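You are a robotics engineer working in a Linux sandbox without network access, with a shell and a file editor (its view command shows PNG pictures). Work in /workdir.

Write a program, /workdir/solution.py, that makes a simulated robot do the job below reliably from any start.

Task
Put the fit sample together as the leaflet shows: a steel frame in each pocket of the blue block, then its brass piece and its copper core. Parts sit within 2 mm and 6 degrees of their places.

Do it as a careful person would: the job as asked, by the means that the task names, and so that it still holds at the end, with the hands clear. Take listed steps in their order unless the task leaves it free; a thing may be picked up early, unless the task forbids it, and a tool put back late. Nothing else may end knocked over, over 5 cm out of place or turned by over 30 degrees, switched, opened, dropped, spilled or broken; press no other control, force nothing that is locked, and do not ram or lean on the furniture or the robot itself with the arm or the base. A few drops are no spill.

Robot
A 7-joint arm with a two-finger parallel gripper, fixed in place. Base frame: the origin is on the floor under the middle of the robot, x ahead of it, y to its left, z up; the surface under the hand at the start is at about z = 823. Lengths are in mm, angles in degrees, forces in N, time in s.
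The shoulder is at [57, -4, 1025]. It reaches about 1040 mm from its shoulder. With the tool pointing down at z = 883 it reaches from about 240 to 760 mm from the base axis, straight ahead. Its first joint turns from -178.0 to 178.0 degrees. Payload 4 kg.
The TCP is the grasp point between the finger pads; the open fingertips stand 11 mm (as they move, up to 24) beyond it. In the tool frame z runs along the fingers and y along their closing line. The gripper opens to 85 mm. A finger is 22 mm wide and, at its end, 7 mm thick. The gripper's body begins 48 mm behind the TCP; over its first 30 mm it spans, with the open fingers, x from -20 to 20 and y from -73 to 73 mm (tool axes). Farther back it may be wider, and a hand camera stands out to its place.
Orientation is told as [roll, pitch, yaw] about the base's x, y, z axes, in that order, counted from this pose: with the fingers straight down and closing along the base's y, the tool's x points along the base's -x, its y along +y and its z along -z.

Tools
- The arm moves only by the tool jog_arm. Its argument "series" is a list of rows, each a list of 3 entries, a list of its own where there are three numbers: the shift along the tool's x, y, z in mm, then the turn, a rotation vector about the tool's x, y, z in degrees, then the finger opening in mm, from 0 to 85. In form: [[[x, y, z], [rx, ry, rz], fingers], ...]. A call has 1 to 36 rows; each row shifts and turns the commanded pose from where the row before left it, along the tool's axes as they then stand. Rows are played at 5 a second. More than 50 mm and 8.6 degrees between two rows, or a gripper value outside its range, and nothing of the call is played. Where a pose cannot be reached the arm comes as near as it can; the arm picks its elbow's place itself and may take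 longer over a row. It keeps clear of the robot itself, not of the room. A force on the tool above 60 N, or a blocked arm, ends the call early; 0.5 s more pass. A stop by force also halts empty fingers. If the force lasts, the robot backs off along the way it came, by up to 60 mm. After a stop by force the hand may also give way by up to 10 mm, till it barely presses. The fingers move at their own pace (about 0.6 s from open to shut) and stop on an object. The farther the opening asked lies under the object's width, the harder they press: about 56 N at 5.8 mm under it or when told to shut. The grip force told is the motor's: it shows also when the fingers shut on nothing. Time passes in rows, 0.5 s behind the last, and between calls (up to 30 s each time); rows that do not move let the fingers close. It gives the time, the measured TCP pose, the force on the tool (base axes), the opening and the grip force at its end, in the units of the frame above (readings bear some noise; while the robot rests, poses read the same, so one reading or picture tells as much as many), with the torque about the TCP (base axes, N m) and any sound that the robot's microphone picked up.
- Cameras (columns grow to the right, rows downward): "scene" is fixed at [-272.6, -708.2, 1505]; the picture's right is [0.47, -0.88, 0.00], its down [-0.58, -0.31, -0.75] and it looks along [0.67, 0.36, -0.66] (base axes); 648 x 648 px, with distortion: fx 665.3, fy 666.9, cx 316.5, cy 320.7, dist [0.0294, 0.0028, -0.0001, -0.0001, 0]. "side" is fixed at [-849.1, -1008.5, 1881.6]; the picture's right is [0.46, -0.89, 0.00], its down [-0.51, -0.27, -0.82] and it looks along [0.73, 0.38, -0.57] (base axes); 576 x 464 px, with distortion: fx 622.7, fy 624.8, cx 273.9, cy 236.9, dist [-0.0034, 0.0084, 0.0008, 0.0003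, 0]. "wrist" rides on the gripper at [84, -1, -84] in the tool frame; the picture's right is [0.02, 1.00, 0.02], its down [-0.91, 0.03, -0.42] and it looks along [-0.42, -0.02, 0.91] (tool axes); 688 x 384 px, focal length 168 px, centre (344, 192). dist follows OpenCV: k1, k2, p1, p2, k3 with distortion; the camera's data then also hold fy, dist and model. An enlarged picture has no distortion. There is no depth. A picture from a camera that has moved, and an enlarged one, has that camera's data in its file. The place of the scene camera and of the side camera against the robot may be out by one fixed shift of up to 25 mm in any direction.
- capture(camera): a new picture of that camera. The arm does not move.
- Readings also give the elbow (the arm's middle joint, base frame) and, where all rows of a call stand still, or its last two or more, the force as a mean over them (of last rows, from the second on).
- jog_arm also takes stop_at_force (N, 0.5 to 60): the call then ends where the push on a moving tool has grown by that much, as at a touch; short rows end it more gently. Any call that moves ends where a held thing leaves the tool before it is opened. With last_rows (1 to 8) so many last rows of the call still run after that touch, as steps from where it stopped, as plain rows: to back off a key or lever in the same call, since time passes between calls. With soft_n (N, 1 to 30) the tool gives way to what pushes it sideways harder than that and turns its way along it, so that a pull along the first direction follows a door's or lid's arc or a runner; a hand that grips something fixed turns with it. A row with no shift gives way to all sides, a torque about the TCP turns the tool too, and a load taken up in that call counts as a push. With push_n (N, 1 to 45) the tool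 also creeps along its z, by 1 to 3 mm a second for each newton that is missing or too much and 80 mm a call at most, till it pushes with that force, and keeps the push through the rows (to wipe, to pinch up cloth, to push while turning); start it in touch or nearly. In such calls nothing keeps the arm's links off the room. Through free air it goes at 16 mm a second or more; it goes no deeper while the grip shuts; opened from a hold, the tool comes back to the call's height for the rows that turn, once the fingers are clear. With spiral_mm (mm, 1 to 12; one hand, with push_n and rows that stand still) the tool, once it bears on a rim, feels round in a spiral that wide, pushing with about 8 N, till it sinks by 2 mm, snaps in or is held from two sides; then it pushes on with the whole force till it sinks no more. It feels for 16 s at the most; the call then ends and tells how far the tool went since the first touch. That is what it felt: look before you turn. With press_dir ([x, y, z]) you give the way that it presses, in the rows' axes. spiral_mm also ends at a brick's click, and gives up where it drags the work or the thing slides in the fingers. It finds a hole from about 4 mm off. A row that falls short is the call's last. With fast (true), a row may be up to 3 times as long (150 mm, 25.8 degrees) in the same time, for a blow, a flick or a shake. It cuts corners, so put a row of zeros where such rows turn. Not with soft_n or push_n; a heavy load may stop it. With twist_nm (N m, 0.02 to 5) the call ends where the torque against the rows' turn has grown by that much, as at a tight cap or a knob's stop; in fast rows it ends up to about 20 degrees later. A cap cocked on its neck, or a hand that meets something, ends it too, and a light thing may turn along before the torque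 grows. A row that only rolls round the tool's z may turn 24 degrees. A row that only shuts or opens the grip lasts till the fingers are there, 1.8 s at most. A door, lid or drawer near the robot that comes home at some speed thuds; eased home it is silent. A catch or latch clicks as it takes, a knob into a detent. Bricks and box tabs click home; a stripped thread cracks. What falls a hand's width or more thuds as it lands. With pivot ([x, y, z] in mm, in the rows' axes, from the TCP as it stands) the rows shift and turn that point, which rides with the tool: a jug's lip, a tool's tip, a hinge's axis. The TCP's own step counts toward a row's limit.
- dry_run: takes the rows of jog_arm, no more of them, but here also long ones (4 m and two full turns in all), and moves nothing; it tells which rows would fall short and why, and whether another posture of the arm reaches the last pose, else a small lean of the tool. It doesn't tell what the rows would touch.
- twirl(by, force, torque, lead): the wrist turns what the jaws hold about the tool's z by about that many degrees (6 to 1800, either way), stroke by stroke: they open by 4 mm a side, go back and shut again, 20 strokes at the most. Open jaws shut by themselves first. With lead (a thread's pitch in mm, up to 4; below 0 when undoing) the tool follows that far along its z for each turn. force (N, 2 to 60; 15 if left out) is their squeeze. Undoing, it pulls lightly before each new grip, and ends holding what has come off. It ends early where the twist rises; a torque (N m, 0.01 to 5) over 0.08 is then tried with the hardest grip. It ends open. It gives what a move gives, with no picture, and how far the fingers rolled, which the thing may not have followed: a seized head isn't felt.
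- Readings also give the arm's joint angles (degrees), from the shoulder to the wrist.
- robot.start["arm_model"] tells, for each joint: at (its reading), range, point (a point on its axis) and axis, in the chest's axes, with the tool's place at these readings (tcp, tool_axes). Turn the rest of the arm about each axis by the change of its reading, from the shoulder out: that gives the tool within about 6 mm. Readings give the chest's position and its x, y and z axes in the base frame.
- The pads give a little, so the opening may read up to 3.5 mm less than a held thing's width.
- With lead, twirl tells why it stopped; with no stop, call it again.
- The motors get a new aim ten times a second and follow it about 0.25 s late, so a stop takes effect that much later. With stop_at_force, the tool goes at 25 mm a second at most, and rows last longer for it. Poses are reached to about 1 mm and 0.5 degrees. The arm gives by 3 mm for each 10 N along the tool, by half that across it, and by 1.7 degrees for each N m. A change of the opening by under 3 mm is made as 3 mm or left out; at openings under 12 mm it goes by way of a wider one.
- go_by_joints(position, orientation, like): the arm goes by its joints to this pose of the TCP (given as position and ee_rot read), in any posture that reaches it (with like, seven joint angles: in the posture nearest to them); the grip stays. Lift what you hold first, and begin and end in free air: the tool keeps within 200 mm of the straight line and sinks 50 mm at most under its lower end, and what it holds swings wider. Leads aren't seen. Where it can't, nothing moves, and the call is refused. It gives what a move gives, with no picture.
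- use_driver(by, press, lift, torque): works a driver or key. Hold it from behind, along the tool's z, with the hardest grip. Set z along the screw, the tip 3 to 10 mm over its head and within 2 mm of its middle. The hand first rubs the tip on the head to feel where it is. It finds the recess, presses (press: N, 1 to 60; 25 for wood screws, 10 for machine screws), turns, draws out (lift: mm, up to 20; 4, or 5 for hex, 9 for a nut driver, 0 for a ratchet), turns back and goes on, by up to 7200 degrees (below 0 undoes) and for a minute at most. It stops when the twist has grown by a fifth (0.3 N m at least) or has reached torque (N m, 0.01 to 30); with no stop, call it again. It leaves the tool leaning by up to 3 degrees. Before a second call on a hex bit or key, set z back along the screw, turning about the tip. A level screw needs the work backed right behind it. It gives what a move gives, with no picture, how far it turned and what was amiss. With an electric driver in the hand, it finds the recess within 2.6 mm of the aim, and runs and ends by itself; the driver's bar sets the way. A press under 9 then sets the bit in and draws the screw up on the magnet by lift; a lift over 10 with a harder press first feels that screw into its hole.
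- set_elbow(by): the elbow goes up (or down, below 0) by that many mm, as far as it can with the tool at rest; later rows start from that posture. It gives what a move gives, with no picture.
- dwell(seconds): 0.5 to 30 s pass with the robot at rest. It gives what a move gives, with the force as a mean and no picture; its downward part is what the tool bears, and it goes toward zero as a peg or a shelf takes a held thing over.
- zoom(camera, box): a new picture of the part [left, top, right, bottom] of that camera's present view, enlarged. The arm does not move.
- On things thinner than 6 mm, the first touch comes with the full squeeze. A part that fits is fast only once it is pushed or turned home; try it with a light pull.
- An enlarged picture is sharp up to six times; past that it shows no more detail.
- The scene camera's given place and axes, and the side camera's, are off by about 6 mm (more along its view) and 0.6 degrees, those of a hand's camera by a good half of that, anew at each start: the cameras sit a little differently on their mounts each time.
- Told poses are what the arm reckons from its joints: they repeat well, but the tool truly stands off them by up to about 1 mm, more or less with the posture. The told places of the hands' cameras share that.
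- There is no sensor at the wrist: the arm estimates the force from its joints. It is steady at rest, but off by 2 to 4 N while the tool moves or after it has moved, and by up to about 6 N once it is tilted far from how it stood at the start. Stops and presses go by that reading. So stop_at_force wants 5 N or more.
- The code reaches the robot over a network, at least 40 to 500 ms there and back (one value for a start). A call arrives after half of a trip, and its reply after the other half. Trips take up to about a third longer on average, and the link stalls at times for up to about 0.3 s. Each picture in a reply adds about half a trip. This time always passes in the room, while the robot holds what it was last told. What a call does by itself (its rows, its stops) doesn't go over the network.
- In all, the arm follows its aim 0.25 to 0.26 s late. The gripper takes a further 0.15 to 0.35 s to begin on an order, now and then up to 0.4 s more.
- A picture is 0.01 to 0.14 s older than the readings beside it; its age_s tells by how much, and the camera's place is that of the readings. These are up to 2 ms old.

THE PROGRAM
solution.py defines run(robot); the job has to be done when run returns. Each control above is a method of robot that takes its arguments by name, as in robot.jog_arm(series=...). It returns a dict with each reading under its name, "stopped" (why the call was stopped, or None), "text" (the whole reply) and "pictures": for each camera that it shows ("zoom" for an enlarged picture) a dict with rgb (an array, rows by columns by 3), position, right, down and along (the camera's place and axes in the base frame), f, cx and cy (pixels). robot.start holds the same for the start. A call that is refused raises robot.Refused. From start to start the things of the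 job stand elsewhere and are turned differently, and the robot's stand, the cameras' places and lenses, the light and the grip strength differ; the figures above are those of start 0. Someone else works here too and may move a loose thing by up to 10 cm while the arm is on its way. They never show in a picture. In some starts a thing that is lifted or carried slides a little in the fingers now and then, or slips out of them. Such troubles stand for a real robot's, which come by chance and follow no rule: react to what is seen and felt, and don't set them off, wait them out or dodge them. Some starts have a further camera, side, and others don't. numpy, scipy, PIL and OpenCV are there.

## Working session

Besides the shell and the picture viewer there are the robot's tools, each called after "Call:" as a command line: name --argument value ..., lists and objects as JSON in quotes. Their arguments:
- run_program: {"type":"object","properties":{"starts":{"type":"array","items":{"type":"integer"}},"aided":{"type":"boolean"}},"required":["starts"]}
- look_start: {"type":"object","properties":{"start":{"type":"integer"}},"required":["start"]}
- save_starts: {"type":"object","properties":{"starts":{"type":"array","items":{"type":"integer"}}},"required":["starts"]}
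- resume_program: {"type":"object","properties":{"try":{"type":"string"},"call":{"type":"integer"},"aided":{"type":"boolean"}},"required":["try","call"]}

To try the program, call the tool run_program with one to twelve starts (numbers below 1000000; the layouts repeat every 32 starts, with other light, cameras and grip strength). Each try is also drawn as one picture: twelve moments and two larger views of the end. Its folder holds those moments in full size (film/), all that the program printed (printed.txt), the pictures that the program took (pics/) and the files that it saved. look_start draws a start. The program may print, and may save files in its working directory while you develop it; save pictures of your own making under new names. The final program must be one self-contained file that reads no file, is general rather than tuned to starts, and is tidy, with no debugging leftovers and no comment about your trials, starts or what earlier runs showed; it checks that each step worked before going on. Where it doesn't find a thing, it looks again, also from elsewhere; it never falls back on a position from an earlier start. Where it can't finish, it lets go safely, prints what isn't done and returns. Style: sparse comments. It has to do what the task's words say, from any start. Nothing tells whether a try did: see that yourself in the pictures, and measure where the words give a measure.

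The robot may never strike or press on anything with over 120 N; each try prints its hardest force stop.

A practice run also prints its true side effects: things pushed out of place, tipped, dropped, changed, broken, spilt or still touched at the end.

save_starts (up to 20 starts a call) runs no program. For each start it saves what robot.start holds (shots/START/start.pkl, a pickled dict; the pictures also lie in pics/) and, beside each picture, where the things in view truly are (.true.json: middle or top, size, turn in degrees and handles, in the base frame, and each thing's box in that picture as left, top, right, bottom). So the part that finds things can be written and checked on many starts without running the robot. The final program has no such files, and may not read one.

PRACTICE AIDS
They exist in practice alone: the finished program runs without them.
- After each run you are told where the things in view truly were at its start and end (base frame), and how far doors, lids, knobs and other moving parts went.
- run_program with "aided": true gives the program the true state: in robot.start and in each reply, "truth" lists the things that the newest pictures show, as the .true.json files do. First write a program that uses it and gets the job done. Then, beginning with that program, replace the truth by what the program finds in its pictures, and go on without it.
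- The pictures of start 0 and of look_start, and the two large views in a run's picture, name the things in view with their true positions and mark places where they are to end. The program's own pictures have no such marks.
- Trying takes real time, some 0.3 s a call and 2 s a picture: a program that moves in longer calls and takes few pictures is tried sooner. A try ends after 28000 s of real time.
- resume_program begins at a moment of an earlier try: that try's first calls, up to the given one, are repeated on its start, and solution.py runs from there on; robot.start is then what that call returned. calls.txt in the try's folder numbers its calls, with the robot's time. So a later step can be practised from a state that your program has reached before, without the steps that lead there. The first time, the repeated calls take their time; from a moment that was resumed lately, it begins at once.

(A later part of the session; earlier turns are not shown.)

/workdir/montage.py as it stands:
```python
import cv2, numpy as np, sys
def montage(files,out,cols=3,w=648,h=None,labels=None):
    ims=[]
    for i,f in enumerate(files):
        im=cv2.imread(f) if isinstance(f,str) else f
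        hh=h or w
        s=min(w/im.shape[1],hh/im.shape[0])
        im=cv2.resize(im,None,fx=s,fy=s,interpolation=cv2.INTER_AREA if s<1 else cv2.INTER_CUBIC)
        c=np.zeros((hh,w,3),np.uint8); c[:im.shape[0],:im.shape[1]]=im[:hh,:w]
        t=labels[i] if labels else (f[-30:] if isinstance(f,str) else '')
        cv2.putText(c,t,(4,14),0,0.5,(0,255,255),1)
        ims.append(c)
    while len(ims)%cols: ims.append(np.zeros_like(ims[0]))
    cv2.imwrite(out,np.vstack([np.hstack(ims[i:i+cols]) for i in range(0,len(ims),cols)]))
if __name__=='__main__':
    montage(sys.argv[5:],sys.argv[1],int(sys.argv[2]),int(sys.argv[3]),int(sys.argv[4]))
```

View /workdir/my/m0.png

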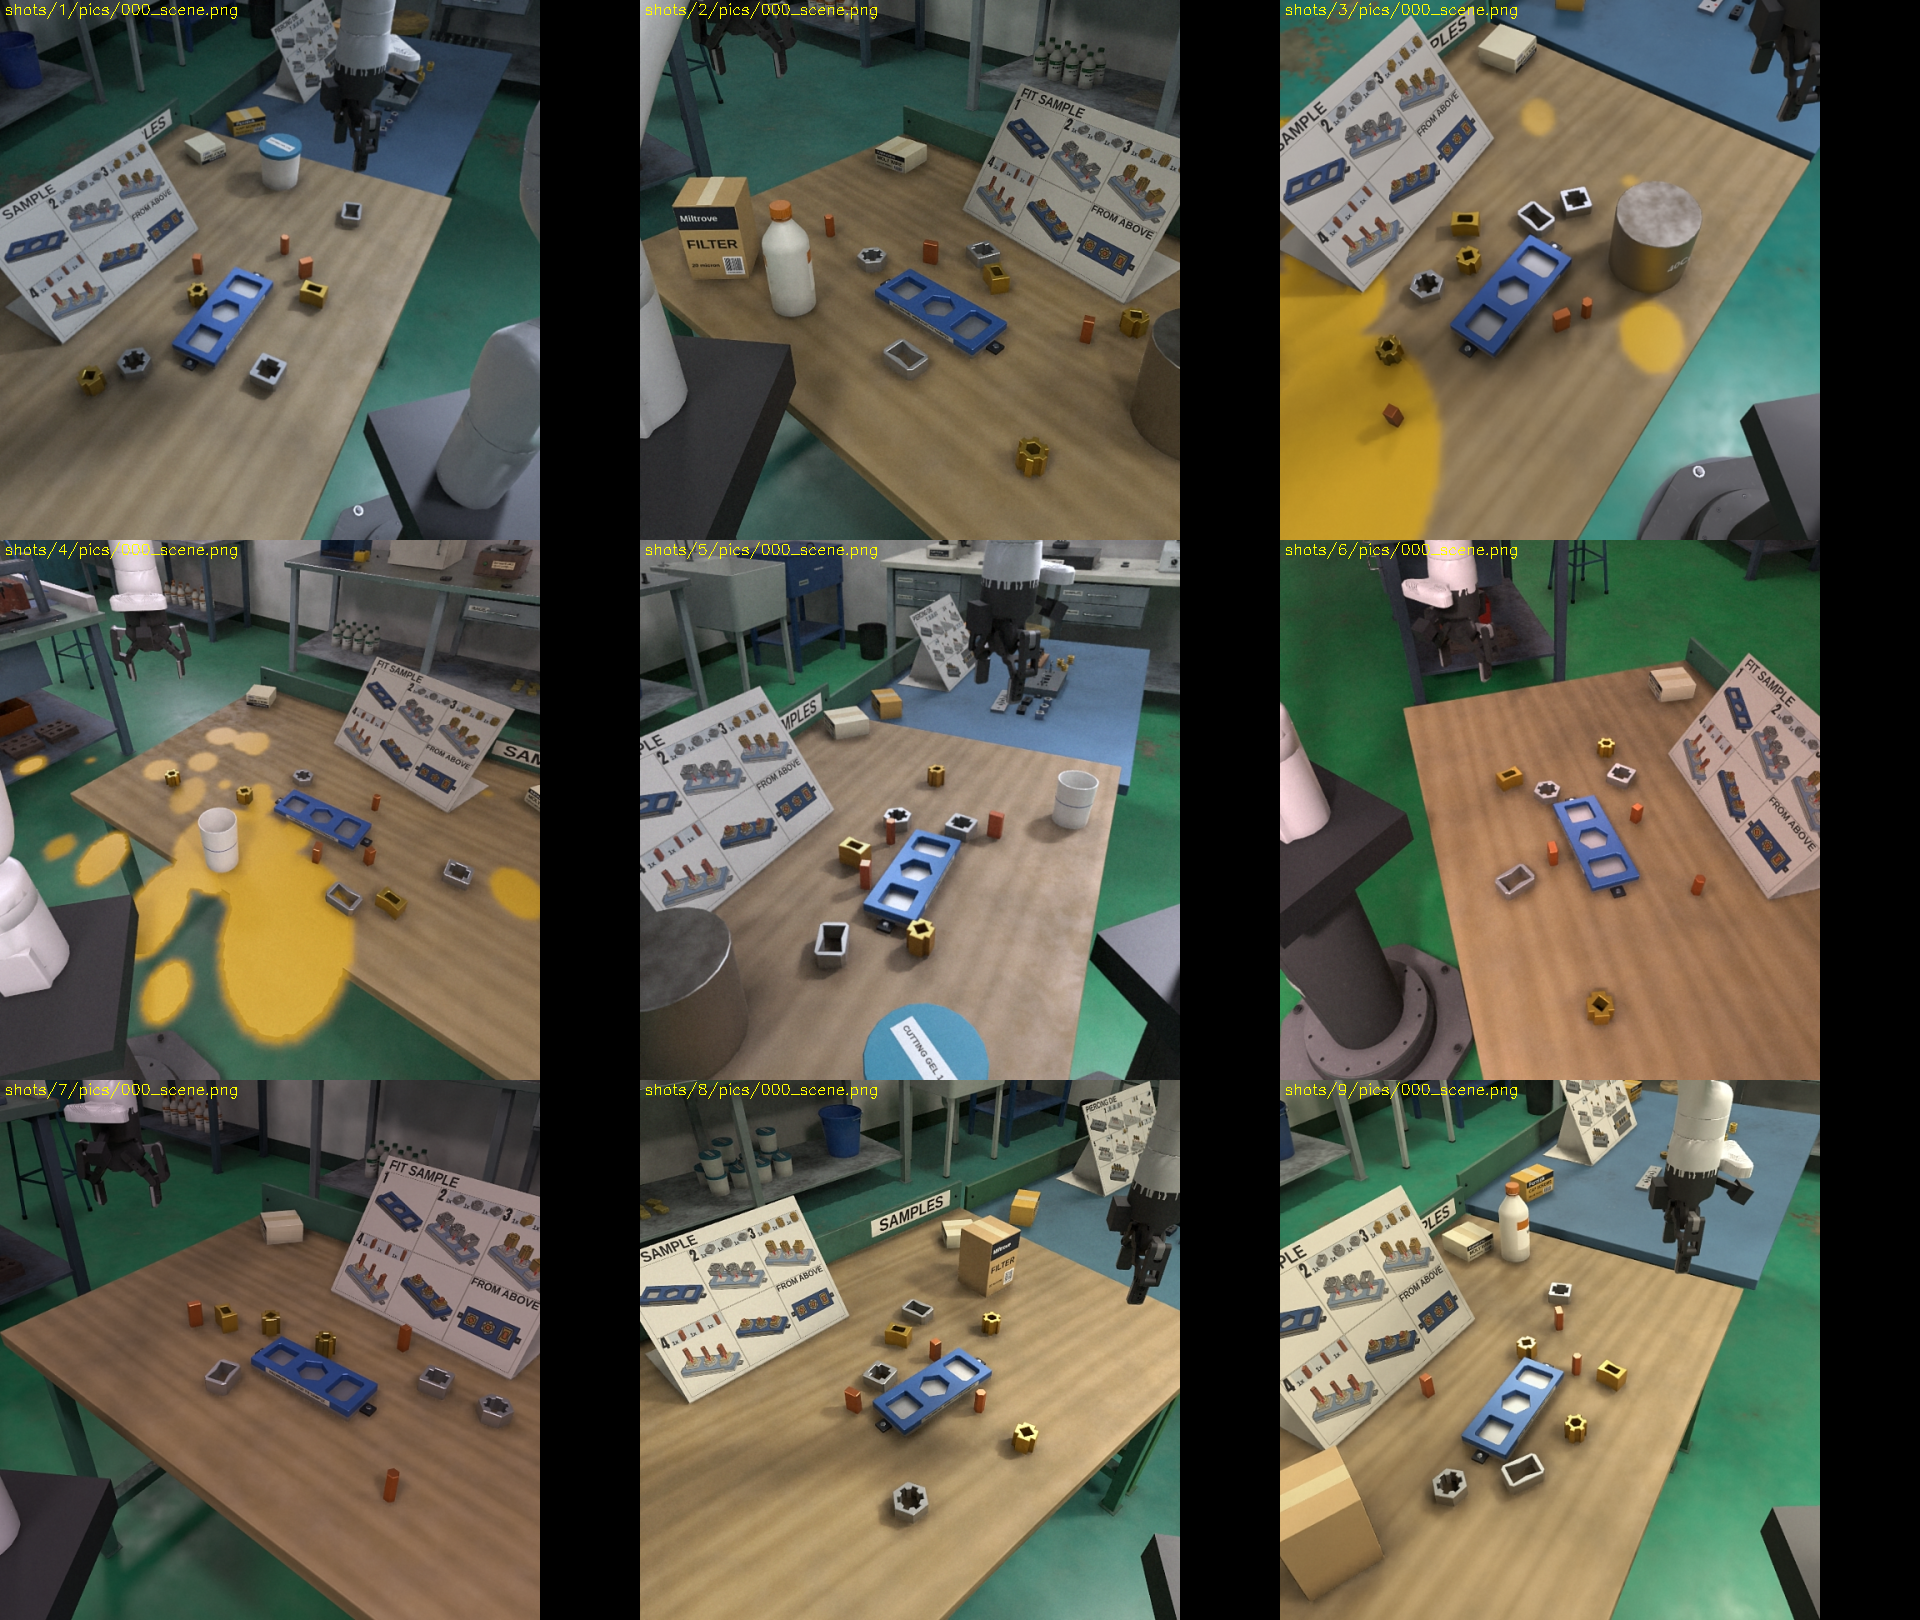

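View /workdir/my/m1.png

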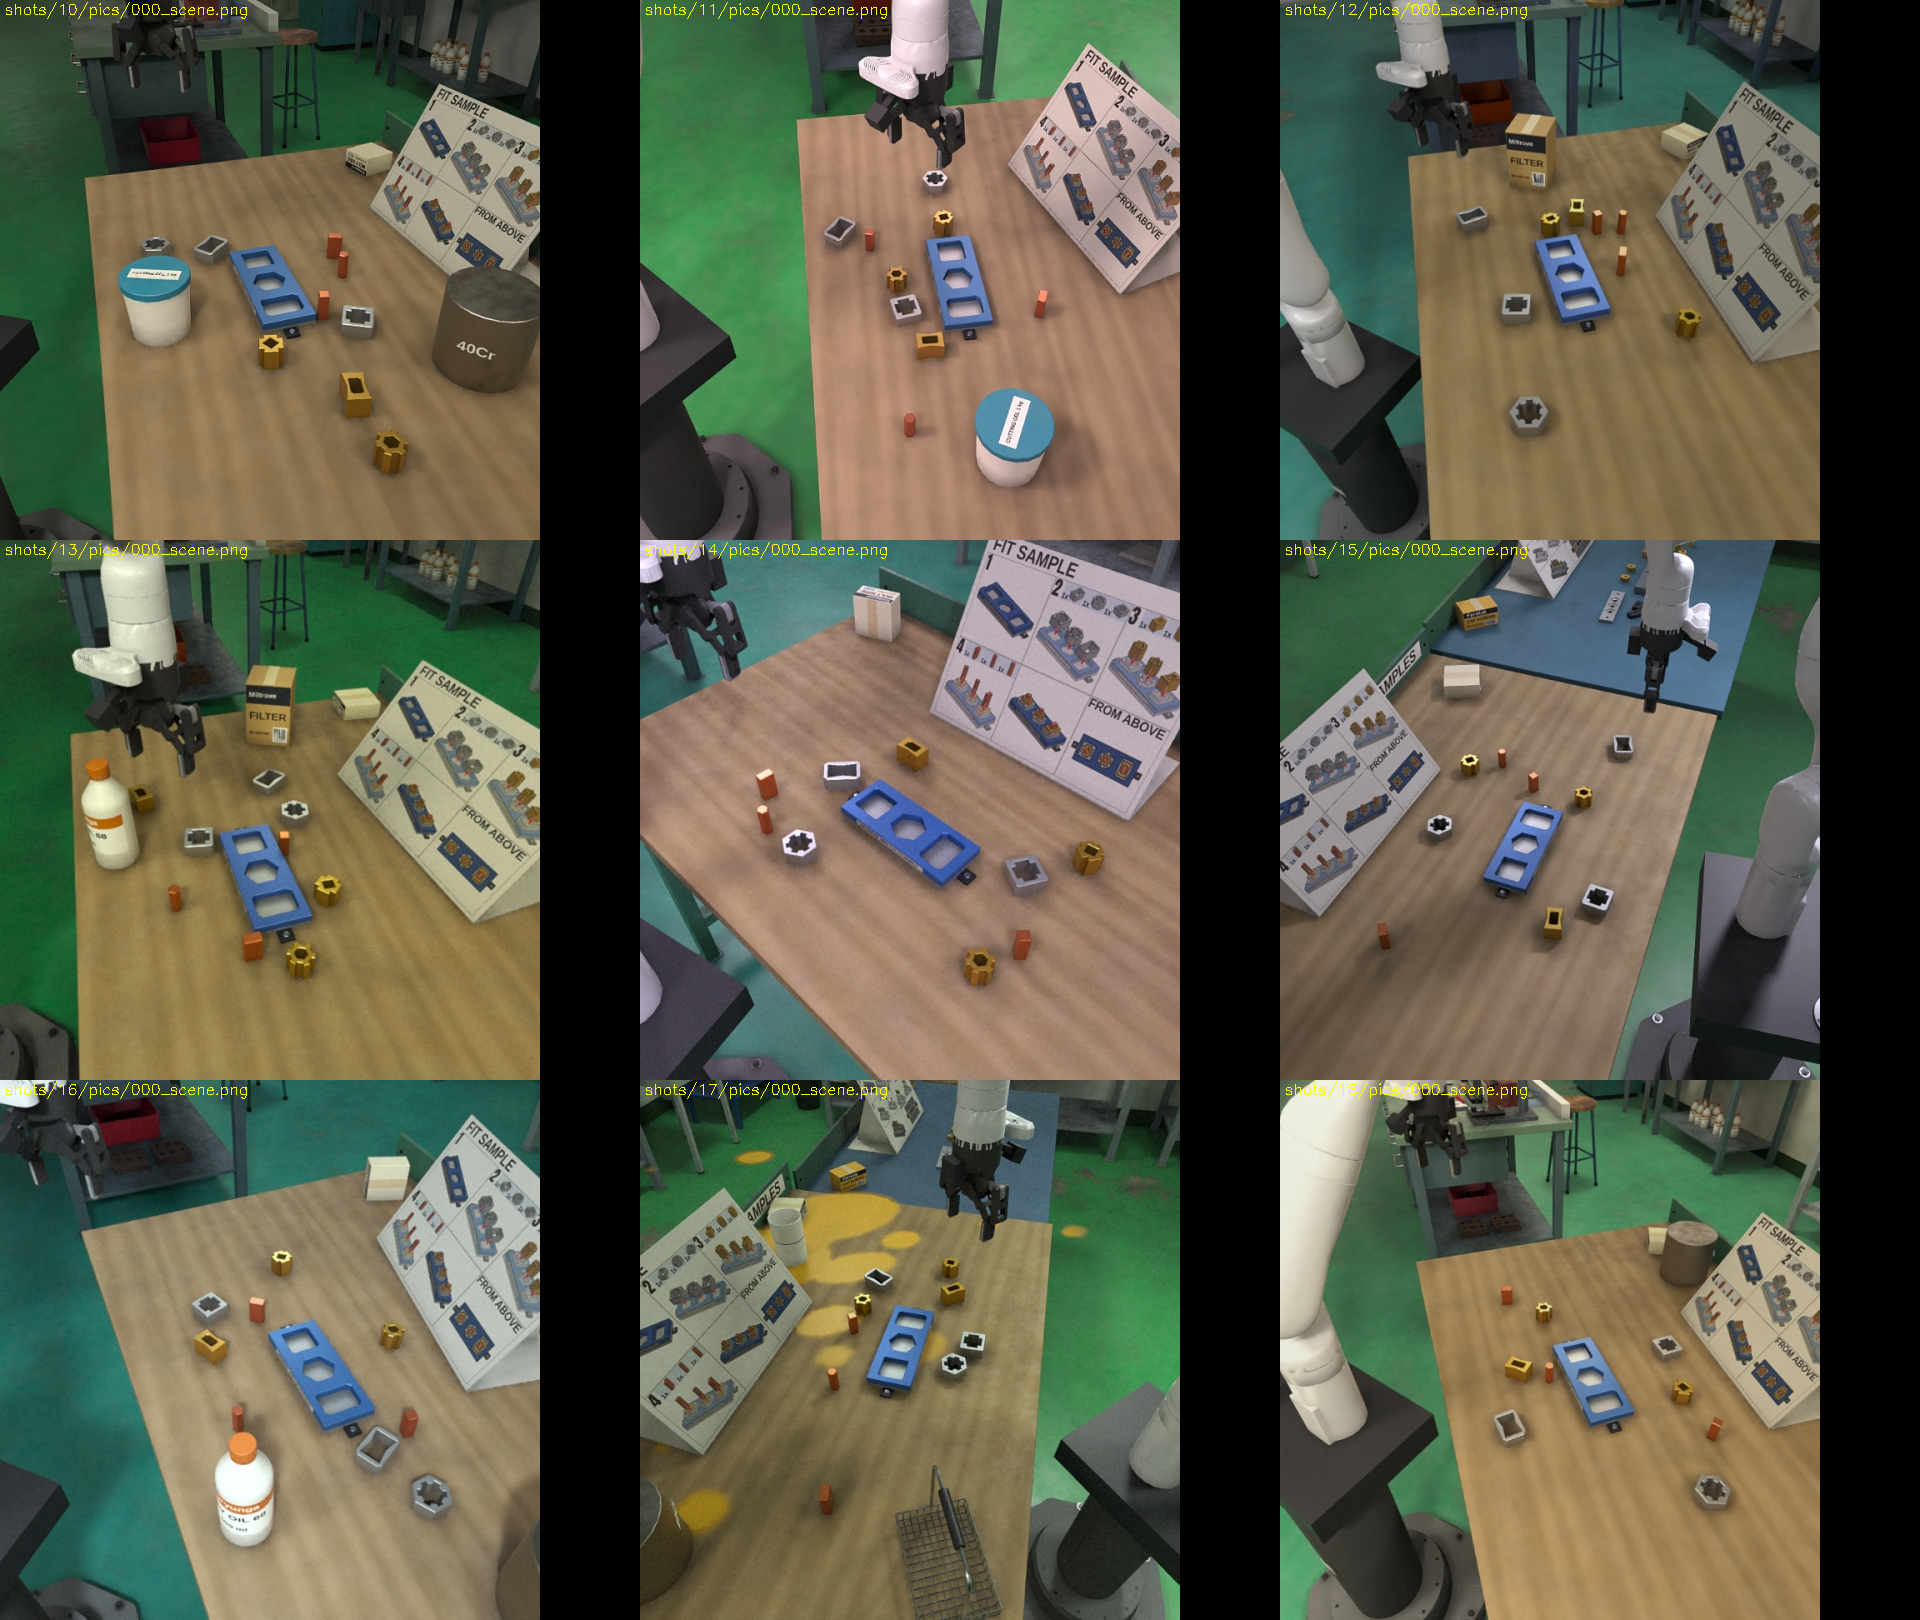

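View /workdir/my/m2.png

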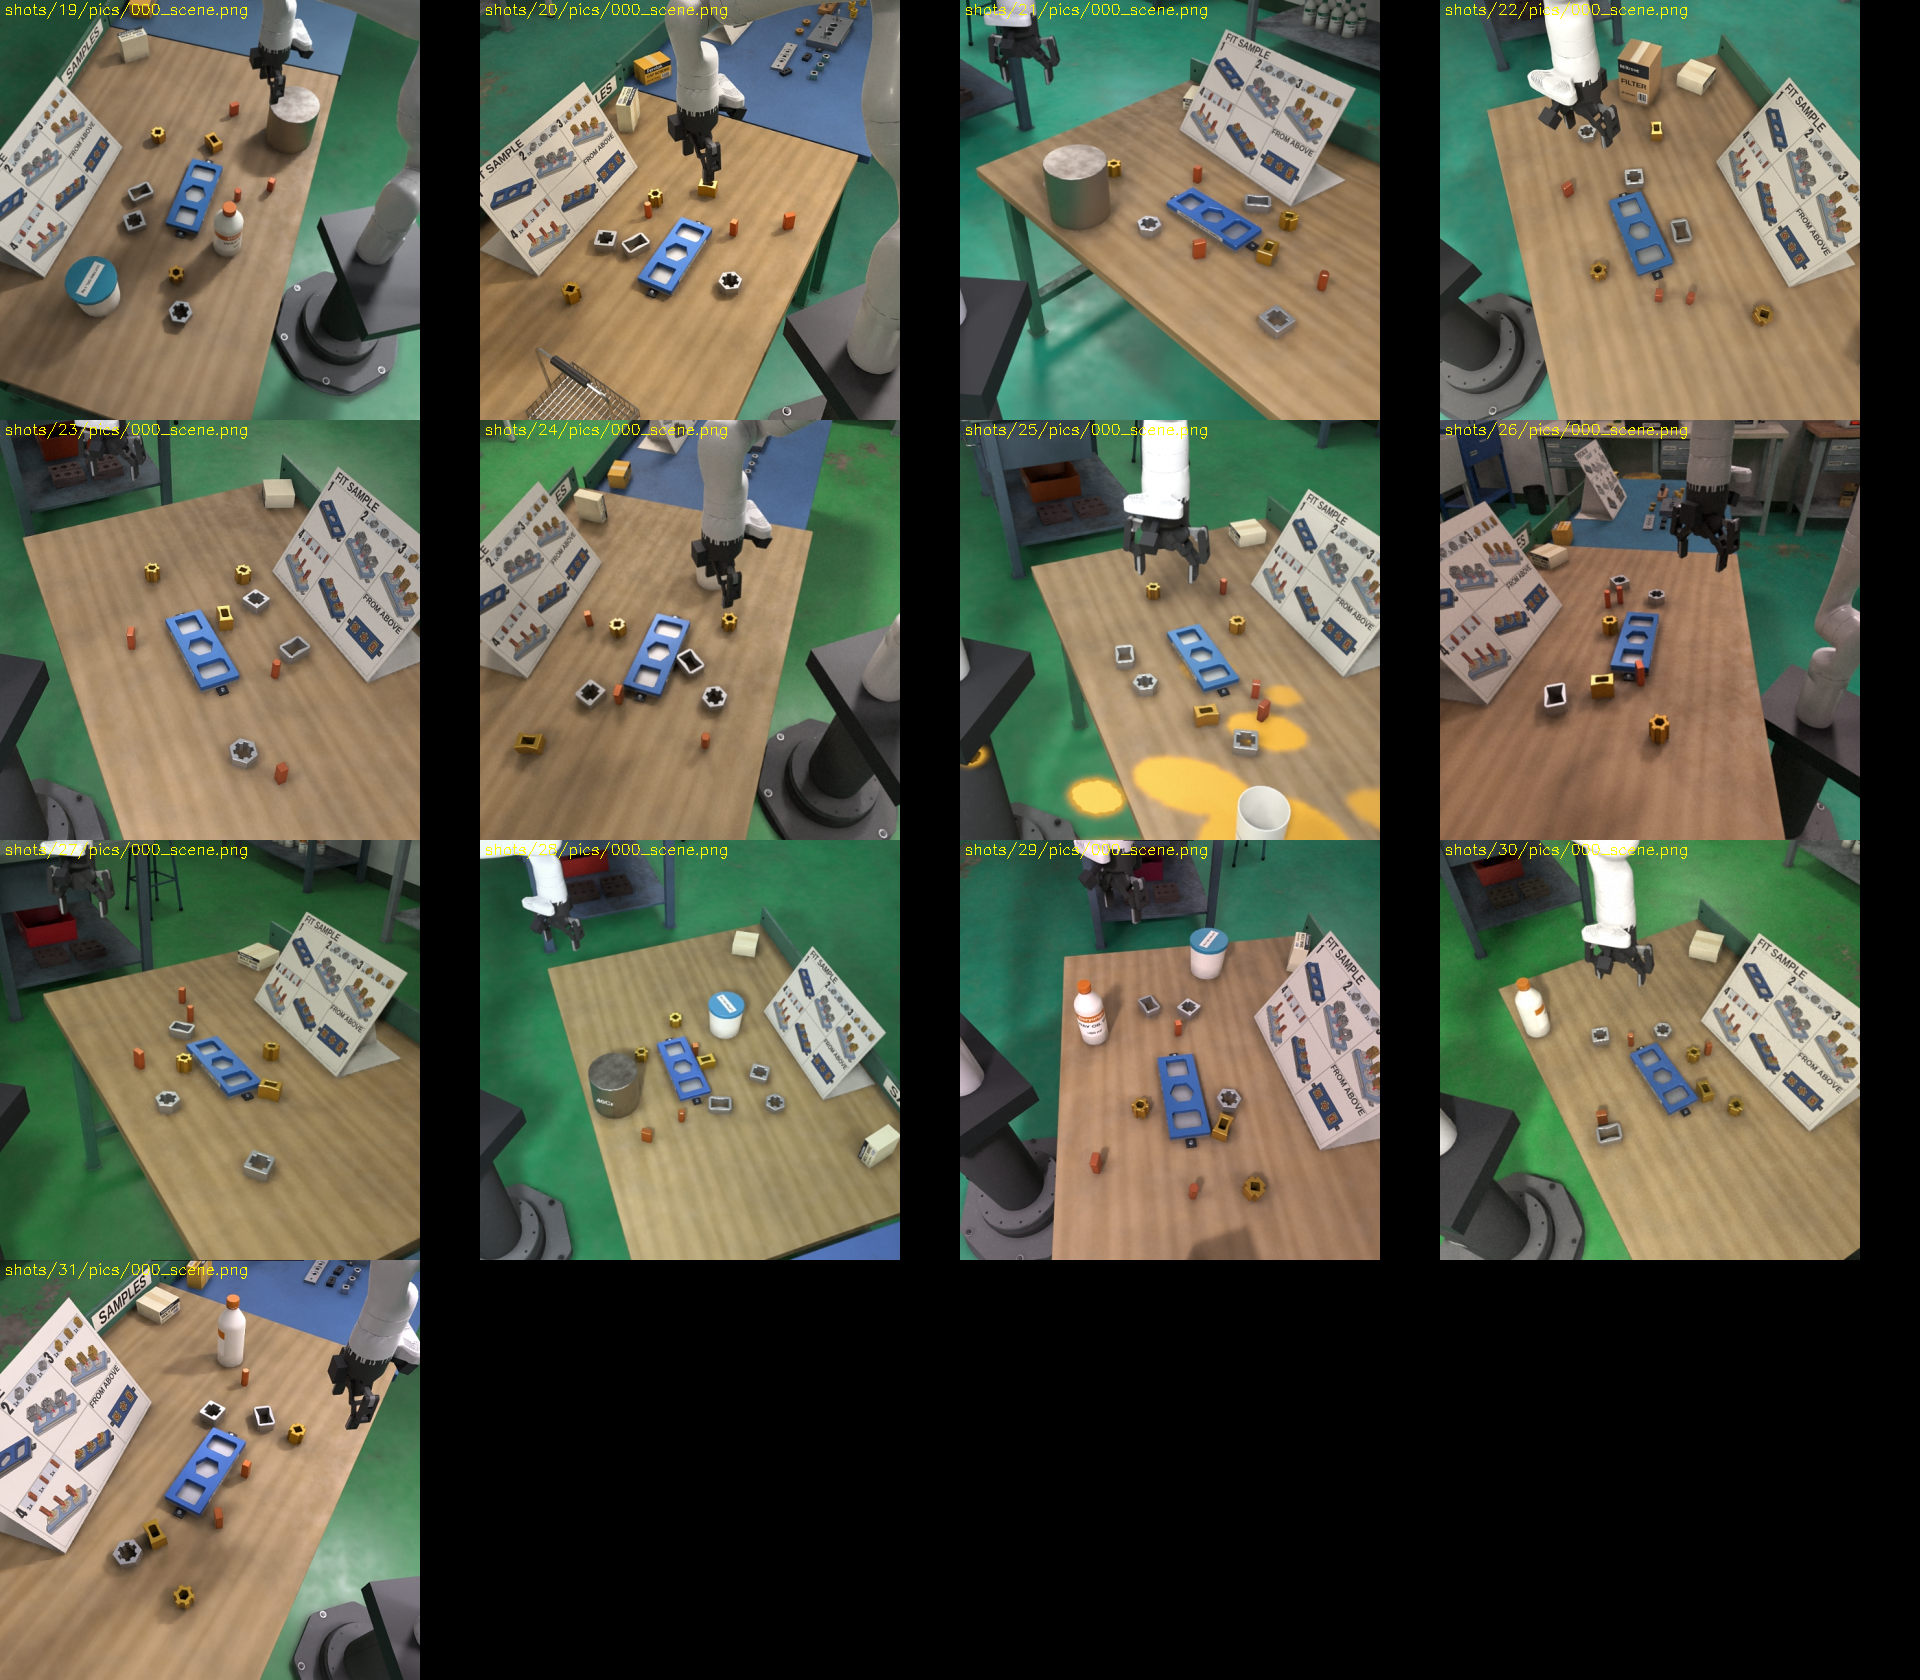

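```bash
cd /workdir; cat > lib0.py <<'E'
import numpy as np, cv2, pickle, time
from scipy.spatial.transform import Rotation as Rot
R0=np.diag([-1.,1.,-1.])
def rot_of(e): return Rot.from_euler('xyz',e,degrees=True).as_matrix()@R0
def down(yaw,tilt=0): return Rot.from_euler('z',yaw,degrees=True).as_matrix()@R0@Rot.from_euler('y',tilt,degrees=True).as_matrix()
def proj(c,P):
    d=np.atleast_2d(P)-c['position']; z=d@c['along']
    return np.stack([c['cx']+c['f']*(d@c['right'])/z,c['cy']+c.get('fy',c['f'])*(d@c['down'])/z],1)
class Arm:
    def __init__(s,robot):
        s.r=robot; s.last=robot.start; s.p=np.array(robot.start['position']); s.R=rot_of(robot.start['ee_rot']); s.g=85
    def rows(s,p,R,step=40,ang=8):
        p=np.array(p,float)
        rv=Rot.from_matrix(s.R.T@R).as_rotvec()
        n=int(max(1,np.ceil(np.linalg.norm(p-s.p)/step),np.ceil(np.degrees(np.linalg.norm(rv))/ang)))
        out=[]
        for i in range(n):
            Ri=s.R@Rot.from_rotvec(rv*i/n).as_matrix()
            out.append([(Ri.T@(p-s.p)/n).tolist(),np.degrees(rv/n).tolist(),s.g])
        s.p=p;s.R=R
        return out
    def go(s,p,R,step=40,**k):
        rows=s.rows(p,R,step)
        for i in range(0,len(rows),36):
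            s.last=s.r.jog_arm(series=rows[i:i+36],**k)
        l=s.last
        print('go',np.round(s.p,1),'->',l['position'],l['ee_rot'],l['contact_force'],l['stopped'],l['joint angles'],l['clock'])
        return l
E
cat lib0.py > solution.py; cat >> solution.py <<'E'
def run(robot):
    a=Arm(robot); log=[]
    T={t['name']:t for t in robot.start['truth']}
    print(robot.start['truth'])
    r=robot.zoom(camera='side',box=[330,100,470,270]); print(r['text']); print({k:(v if k!='rgb' else v.shape) for k,v in r['pictures']['zoom'].items()}); print(r.keys())
    r=robot.zoom(camera='scene',box=[280,270,420,430])
    z0=823
    l=a.go([457,51,1120],down(0)); print(l['text'], l['pictures'].keys())
    a.go([380,-400,1120],down(-45))
    r=robot.capture(camera='wrist'); log.append(r)
    a.go([380,-400,1120],down(-45,-30))
    r=robot.capture(camera='wrist'); log.append(r)
    r=robot.zoom(camera='wrist',box=[244,92,444,292]); log.append(r)
    T['block']=dict(centre=[370,-400,840],foot_top_z=[823,845])
    for n in ['block','square frame','hexagon frame','oblong frame','cross piece','splined piece','waisted piece','hexagon core','oblong core']:
        t=T[n]; c=np.array(t['centre']); c[2]=t['foot_top_z'][1]
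        yaw=np.degrees(np.arctan2(c[1],c[0]))
        R=down(yaw,25)
        p=c+[0,0,200]-R@[84,0,-84]
        a.go(p,R)
        r=robot.capture(camera='wrist'); log.append(r)
        u=proj(r['pictures']['wrist'],c)[0]
        h=130 if n=='block' else 45
        r=robot.zoom(camera='wrist',box=[int(u[0]-h),int(u[1]-h),int(u[0]+h),int(u[1]+h)]); r['name']=n; log.append(r)
        print(n,u,{k:(v if k!='rgb' else v.shape) for k,v in r['pictures']['zoom'].items()})
    pickle.dump(log,open('log.pkl','wb'))
E
```

```text
(no output)
```

Call:
run_program --starts '[0]' --aided true

```text
start 0: the program crashed; ended at 17 s after 23 calls; force stops 0; side effects: none; picture: runs/003_start0/film.png
truly, at the start (base frame, mm): square frame middle [463.0, -451.0, 838.0], turned 135.0 degrees; cross piece middle [298.0, -672.0, 844.0], turned 43.0 degrees; square core middle [622.0, -147.0, 851.0], turned 44.0 degrees; hexagon frame middle [163.0, -481.0, 838.0], turned 143.0 degrees; splined piece middle [499.0, -286.0, 844.0], turned -52.0 degrees; hexagon core middle [259.0, -575.0, 851.0], turned 160.0 degrees; oblong frame middle [358.0, -303.0, 838.0], turned -136.0 degrees; waisted piece middle [32.0, -520.0, 844.0], turned -153.0 degrees; oblong core middle [453.0, -515.0, 851.0], turned -97.0 degrees; filter carton middle [448.0, -105.0, 902.0], turned -143.0 degrees
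truly, at the end (base frame, mm): square frame middle [463.0, -451.0, 838.0], turned 135.0 degrees; cross piece middle [298.0, -672.0, 844.0], turned 43.0 degrees; square core middle [622.0, -147.0, 851.0], turned 44.0 degrees; hexagon frame middle [163.0, -481.0, 838.0], turned 143.0 degrees; splined piece middle [499.0, -286.0, 844.0], turned -52.0 degrees; hexagon core middle [259.0, -575.0, 851.0], turned 160.0 degrees; oblong frame middle [358.0, -303.0, 838.0], turned -136.0 degrees; waisted piece middle [32.0, -520.0, 844.0], turned -153.0 degrees; oblong core middle [453.0, -515.0, 851.0], turned -97.0 degrees; leaflet middle [700.0, -591.0, 966.0], turned -131.0 degrees
5.1, -47.0] [-0.3, 0.2, -0.9] None [-61.2, 64.9, -45.4, 33.3, 35.9, 115.1, 170.1] 8.3
block [347.58338152 192.10550643] {'position': array([ 369.3, -401. , 1043.2]), 'right': array([ 0.7138,  0.7001, -0.0167]), 'down': array([ 0.7002, -0.714 , -0.0016]), 'along': array([-0.013 , -0.0105, -0.9999]), 'f': 248.7, 'cx': 339.6, 'cy': 192.0, 'age_s': 0.046, 'rgb': (384, 688, 3)}
go [ 492.1 -479.4  940.4] -> [413.3, -437.5, 933.6] [0.1, 25.0, -46.6] [-1.4, 1.6, -1.5] None [-56.4, 66.7, -35.1, 24.2, 30.0, 117.9, 175.5] 9.6
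square frame [369.43917881 266.89525213] {'position': array([ 384.4, -408.9, 1044.4]), 'right': array([ 0.7091,  0.7049, -0.0156]), 'down': array([ 7.050e-01, -7.092e-01,  5.000e-04]), 'along': array([-0.0107, -0.0113, -0.9999]), 'f': 718.5, 'cx': 237.3, 'cy': -123.7, 'age_s': 0.027, 'rgb': (384, 688, 3)}
go [ 176.  -519.5  940.4] -> [95.4, -463.2, 933.4] [0.4, 24.6, -73.6] [-0.4, -1.0, 0.4] None [-98.5, 49.1, -33.5, 64.5, 22.8, 97.7, 173.8] 12.1
hexagon frame [398.75489591 260.05365152] {'position': array([  82. , -424.5, 1043.7]), 'right': array([ 0.9522,  0.3054, -0.0134]), 'down': array([ 0.3054, -0.9522,  0.0059]), 'along': array([-0.011 , -0.0098, -0.9999]), 'f': 718.5, 'cx': 113.6, 'cy': -98.1, 'age_s': 0.023, 'rgb': (384, 688, 3)}
go [ 389.  -329.2  940.4] -> [315.9, -282.2, 933.2] [-0.3, 24.7, -42.8] [-1.5, 1.0, -1.4] None [-70.9, 41.9, -43.2, 84.5, 22.0, 89.1, 161.5] 14.6
oblong frame [357.69811131 266.74966314] {'position': array([ 285.4, -255.5, 1043.8]), 'right': array([ 0.6594,  0.7515, -0.0196]), 'down': array([ 0.7517, -0.6595,  0.0041]), 'along': array([-0.0098, -0.0174, -0.9998]), 'f': 718.5, 'cx': 288.5, 'cy': -123.7, 'age_s': 0.032, 'rgb': (384, 688, 3)}
go [ 314.5 -709.1  954.4] -> [258.6, -516.3, 940.9] [0.3, 24.8, -58.8] [0.4, 0.1, -0.3] None [-76.8, 66.0, -48.6, 29.6, 41.2, 117.9, 175.5] 17.0
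Traceback (most recent call last):
  File "solution.py", line 52, in run
    r=robot.zoom(camera='wrist',box=[int(u[0]-h),int(u[1]-h),int(u[0]+h),int(u[1]+h)]); r['name']=n; log.append(r)
Refused: 409 is not a number from 0 to 384
```

```bash
cd /workdir; ls runs/003_start0 runs/003_start0/pics; cut -c1-900 runs/003_start0/printed.txt | head -50; cat runs/003_start0/calls.txt | cut -c1-200 | head
```

```text
runs/003_start0:
calls.txt
film
film.png
pics
printed.txt
solution.py

runs/003_start0/pics:
000_scene.json
000_scene.png
000_side.json
000_side.png
000_wrist.json
000_wrist.png
001_zoom.json
001_zoom.png
002_zoom.json
002_zoom.png
005_wrist.json
005_wrist.png
008_wrist.json
008_wrist.png
009_zoom.json
009_zoom.png
011_wrist.json
011_wrist.png
012_zoom.json
012_zoom.png
014_wrist.json
014_wrist.png
015_zoom.json
015_zoom.png
018_wrist.json
018_wrist.png
019_zoom.json
019_zoom.png
021_wrist.json
021_wrist.png
022_zoom.json
022_zoom.png
024_wrist.json
024_wrist.png
[{'name': 'square frame', 'centre': [463.0, -451.0, 838.0], 'size': [52.0, 52.0, 29.0], 'yaw': 135.0, 'tilt': 0, 'foot_top_z': [823.0, 852.0]}, {'name': 'cross piece', 'centre': [298.0, -672.0, 844.0], 'size': [38.0, 38.0, 42.0], 'yaw': 43.0, 'tilt': 0, 'foot_top_z': [823.0, 866.0]}, {'name': 'square core', 'centre': [622.0, -147.0, 851.0], 'size': [24.0, 24.0, 56.0], 'yaw': 44.0, 'tilt': 0, 'foot_top_z': [823.0, 879.0]}, {'name': 'hexagon frame', 'centre': [163.0, -481.0, 838.0], 'size': [52.0, 60.0, 29.0], 'yaw': 143.0, 'tilt': 0, 'foot_top_z': [823.0, 852.0]}, {'name': 'splined piece', 'centre': [499.0, -286.0, 844.0], 'size': [40.0, 39.0, 42.0], 'yaw': -52.0, 'tilt': 0, 'foot_top_z': [823.0, 866.0]}, {'name': 'hexagon core', 'centre': [259.0, -575.0, 851.0], 'size': [20.0, 17.0, 56.0], 'yaw': 160.0, 'tilt':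 0, 'foot_top_z': [823.0, 879.0]}, {'name': 'oblong frame', 'centre': [358.0, 
2.72 times; it has an f, cx and cy of its own
{'position': array([ -849.1, -1008.5,  1881.6]), 'right': array([ 0.4642, -0.8857,  0.    ]), 'down': array([-0.5077, -0.2661, -0.8194]), 'along': array([ 0.7258,  0.3804, -0.5732]), 'f': 1692.0, 'cx': -54.8, 'cy': 371.0, 'age_s': 0.08, 'rgb': (461, 576, 3)}
dict_keys(['stopped', 'text', '2.72 times; it has an f, cx and cy of its own', 'truth', 'pictures'])
go [ 457.   51. 1120.] -> [456.6, 51.4, 1120.0] [0.1, -0.2, 0.0] [1.4, 0.9, -0.5] None [-34.7, 20.9, -62.2, 78.4, 18.4, 91.2, 154.6] 1.1
clock: 1.1
position: [456.6, 51.4, 1120.0]
ee_rot: [0.1, -0.2, 0.0]
contact_force: [1.4, 0.9, -0.5]
ft_torque: [-0.19, 0.07, -0.11]
grip_width: 85.1
grasp_force: 0.1
joint angles: [-34.7, 20.9, -62.2, 78.4, 18.4, 91.2, 154.6]
elbow: [174.2, -89.9, 1420.0]
joints allow a turn about the tool's z of: [350.0, -50.0]
chest position: [0.2, 0.0, 1024.8]
chest axes: [[1.0, 0.0, 0.0], [0.0, 1.0, 0.0], [0.0, 0.0, 1.0]] dict_keys([])
go [ 380. -400. 1120.] -> [379.3, -400.0, 1119.3] [0.3, 0.0, -44.9] [-0.1, 0.4, 0.6] None [-71.7, 33.9, -44.2, 54.5, 22.9, 99.0, 171.6] 4.2
go [ 380. -400. 1120.] -> [379.8, -399.9, 1119.8] [-0.1, -29.9, -45.2] [0.3, 0.2, 2.3] None [-108.7, 19.2, -73.6, 91.7, 25.6, 53.9, 165.8] 5.8
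go [ 397.6 -429.8  933.4] -> [397.9, -429.3, 933.1] [0.1, 25.1, -47.0] [-0.3, 0.2, -0.9] None [-61.2, 64.9, -45.4, 33.3, 35.9, 115.1, 170.1] 8.3
block [347.58338152 192.10550643] {'position': array([ 369.3, -401. , 1043.2]), 'right': array([ 0.7138,  0.7001, -0.0167]), 'down': array([ 0.7002, -0.714 , -0.0016]), 'along': array([-0.013 , -0.0105, -0.9999]), 'f': 248.7, 'cx': 339.6, 'cy': 192.0, 'age_s': 0.046, 'rgb': (384, 688, 3)}
go [ 492.1 -479.4  940.4] -> [413.3, -437.5, 933.6] [0.1, 25.0, -46.6] [-1.4, 1.6, -1.5] None [-56.4, 66.7, -35.1, 24.2, 30.0, 117.9, 175.5] 9.6
square frame [369.43917881 266.89525213] {'position': array([ 384.4, -408.9, 1044.4]), 'right': array([ 0.7091,  0.7049, -0.0156]), 'down': array([ 7.050e-01, -7.092e-01,  5.000e-04]), 'along': array([-0.0107, -0.0113, -0.9999]), 'f': 718.5, 'cx': 237.3, 'cy': -123.7, 'age_s': 0.027, 'rgb': (384, 688, 3)}
go [ 176.  -519.5  940.4] -> [95.4, -463.2, 933.4] [0.4, 24.6, -73.6] [-0.4, -1.0, 0.4] None [-98.5, 49.1, -33.5, 64.5, 22.8, 97.7, 173.8] 12.1
hexagon frame [398.75489591 260.05365152] {'position': array([  82. , -424.5, 1043.7]), 'right': array([ 0.9522,  0.3054, -0.0134]), 'down': array([ 0.3054, -0.9522,  0.0059]), 'along': array([-0.011 , -0.0098, -0.9999]), 'f': 718.5, 'cx': 113.6, 'cy': -98.1, 'age_s': 0.023, 'rgb': (384, 688, 3)}
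go [ 389.  -329.2  940.4] -> [315.9, -282.2, 933.2] [-0.3, 24.7, -42.8] [-1.5, 1.0, -1.4] None [-70.9, 41.9, -43.2, 84.5, 22.0, 89.1, 161.5] 14.6
oblong frame [357.69811131 266.74966314] {'position': array([ 285.4, -255.5, 1043.8]), 'right': array([ 0.6594,  0.7515, -0.0196]), 'down': array([ 0.7517, -0.6595,  0.0041]), 'along': array([-0.0098, -0.0174, -0.9998]), 'f': 718.5, 'cx': 288.5, 'cy': -123.7, 'age_s': 0.032, 'rgb': (384, 688, 3)}
go [ 314.5 -709.1  954.4] -> [258.6, -516.3, 940.9] [0.3, 24.8, -58.8] [0.4, 0.1, -0.3] None [-76.8, 66.0, -48.6, 29.6, 41.2, 117.9, 175.5] 17.0
Traceback (most recent call last):
  File "solution.py", line 52, in run
    r=robot.zoom(camera='wrist',box=[int(u[0]-h),int(u[1]-h),int(u[0]+h),int(u[1]+h)]); r['name']=n; log.append(r)
Refused: 409 is not a number from 0 to 384
1 0.1 s zoom
2 0.2 s zoom
3 1.1 s jog_arm
4 4.2 s jog_arm
5 4.3 s capture
6 5.8 s jog_arm
7 6.1 s capture
8 6.2 s zoom
9 8.3 s jog_arm
10 8.4 s capture
```

```bash
cd /workdir; python3 montage.py my/a.png 3 688 460 runs/003_start0/pics/{001_zoom,002_zoom,005_wrist,008_wrist,009_zoom,012_zoom,015_zoom,019_zoom,022_zoom}.png
```

```text
(no output)
```

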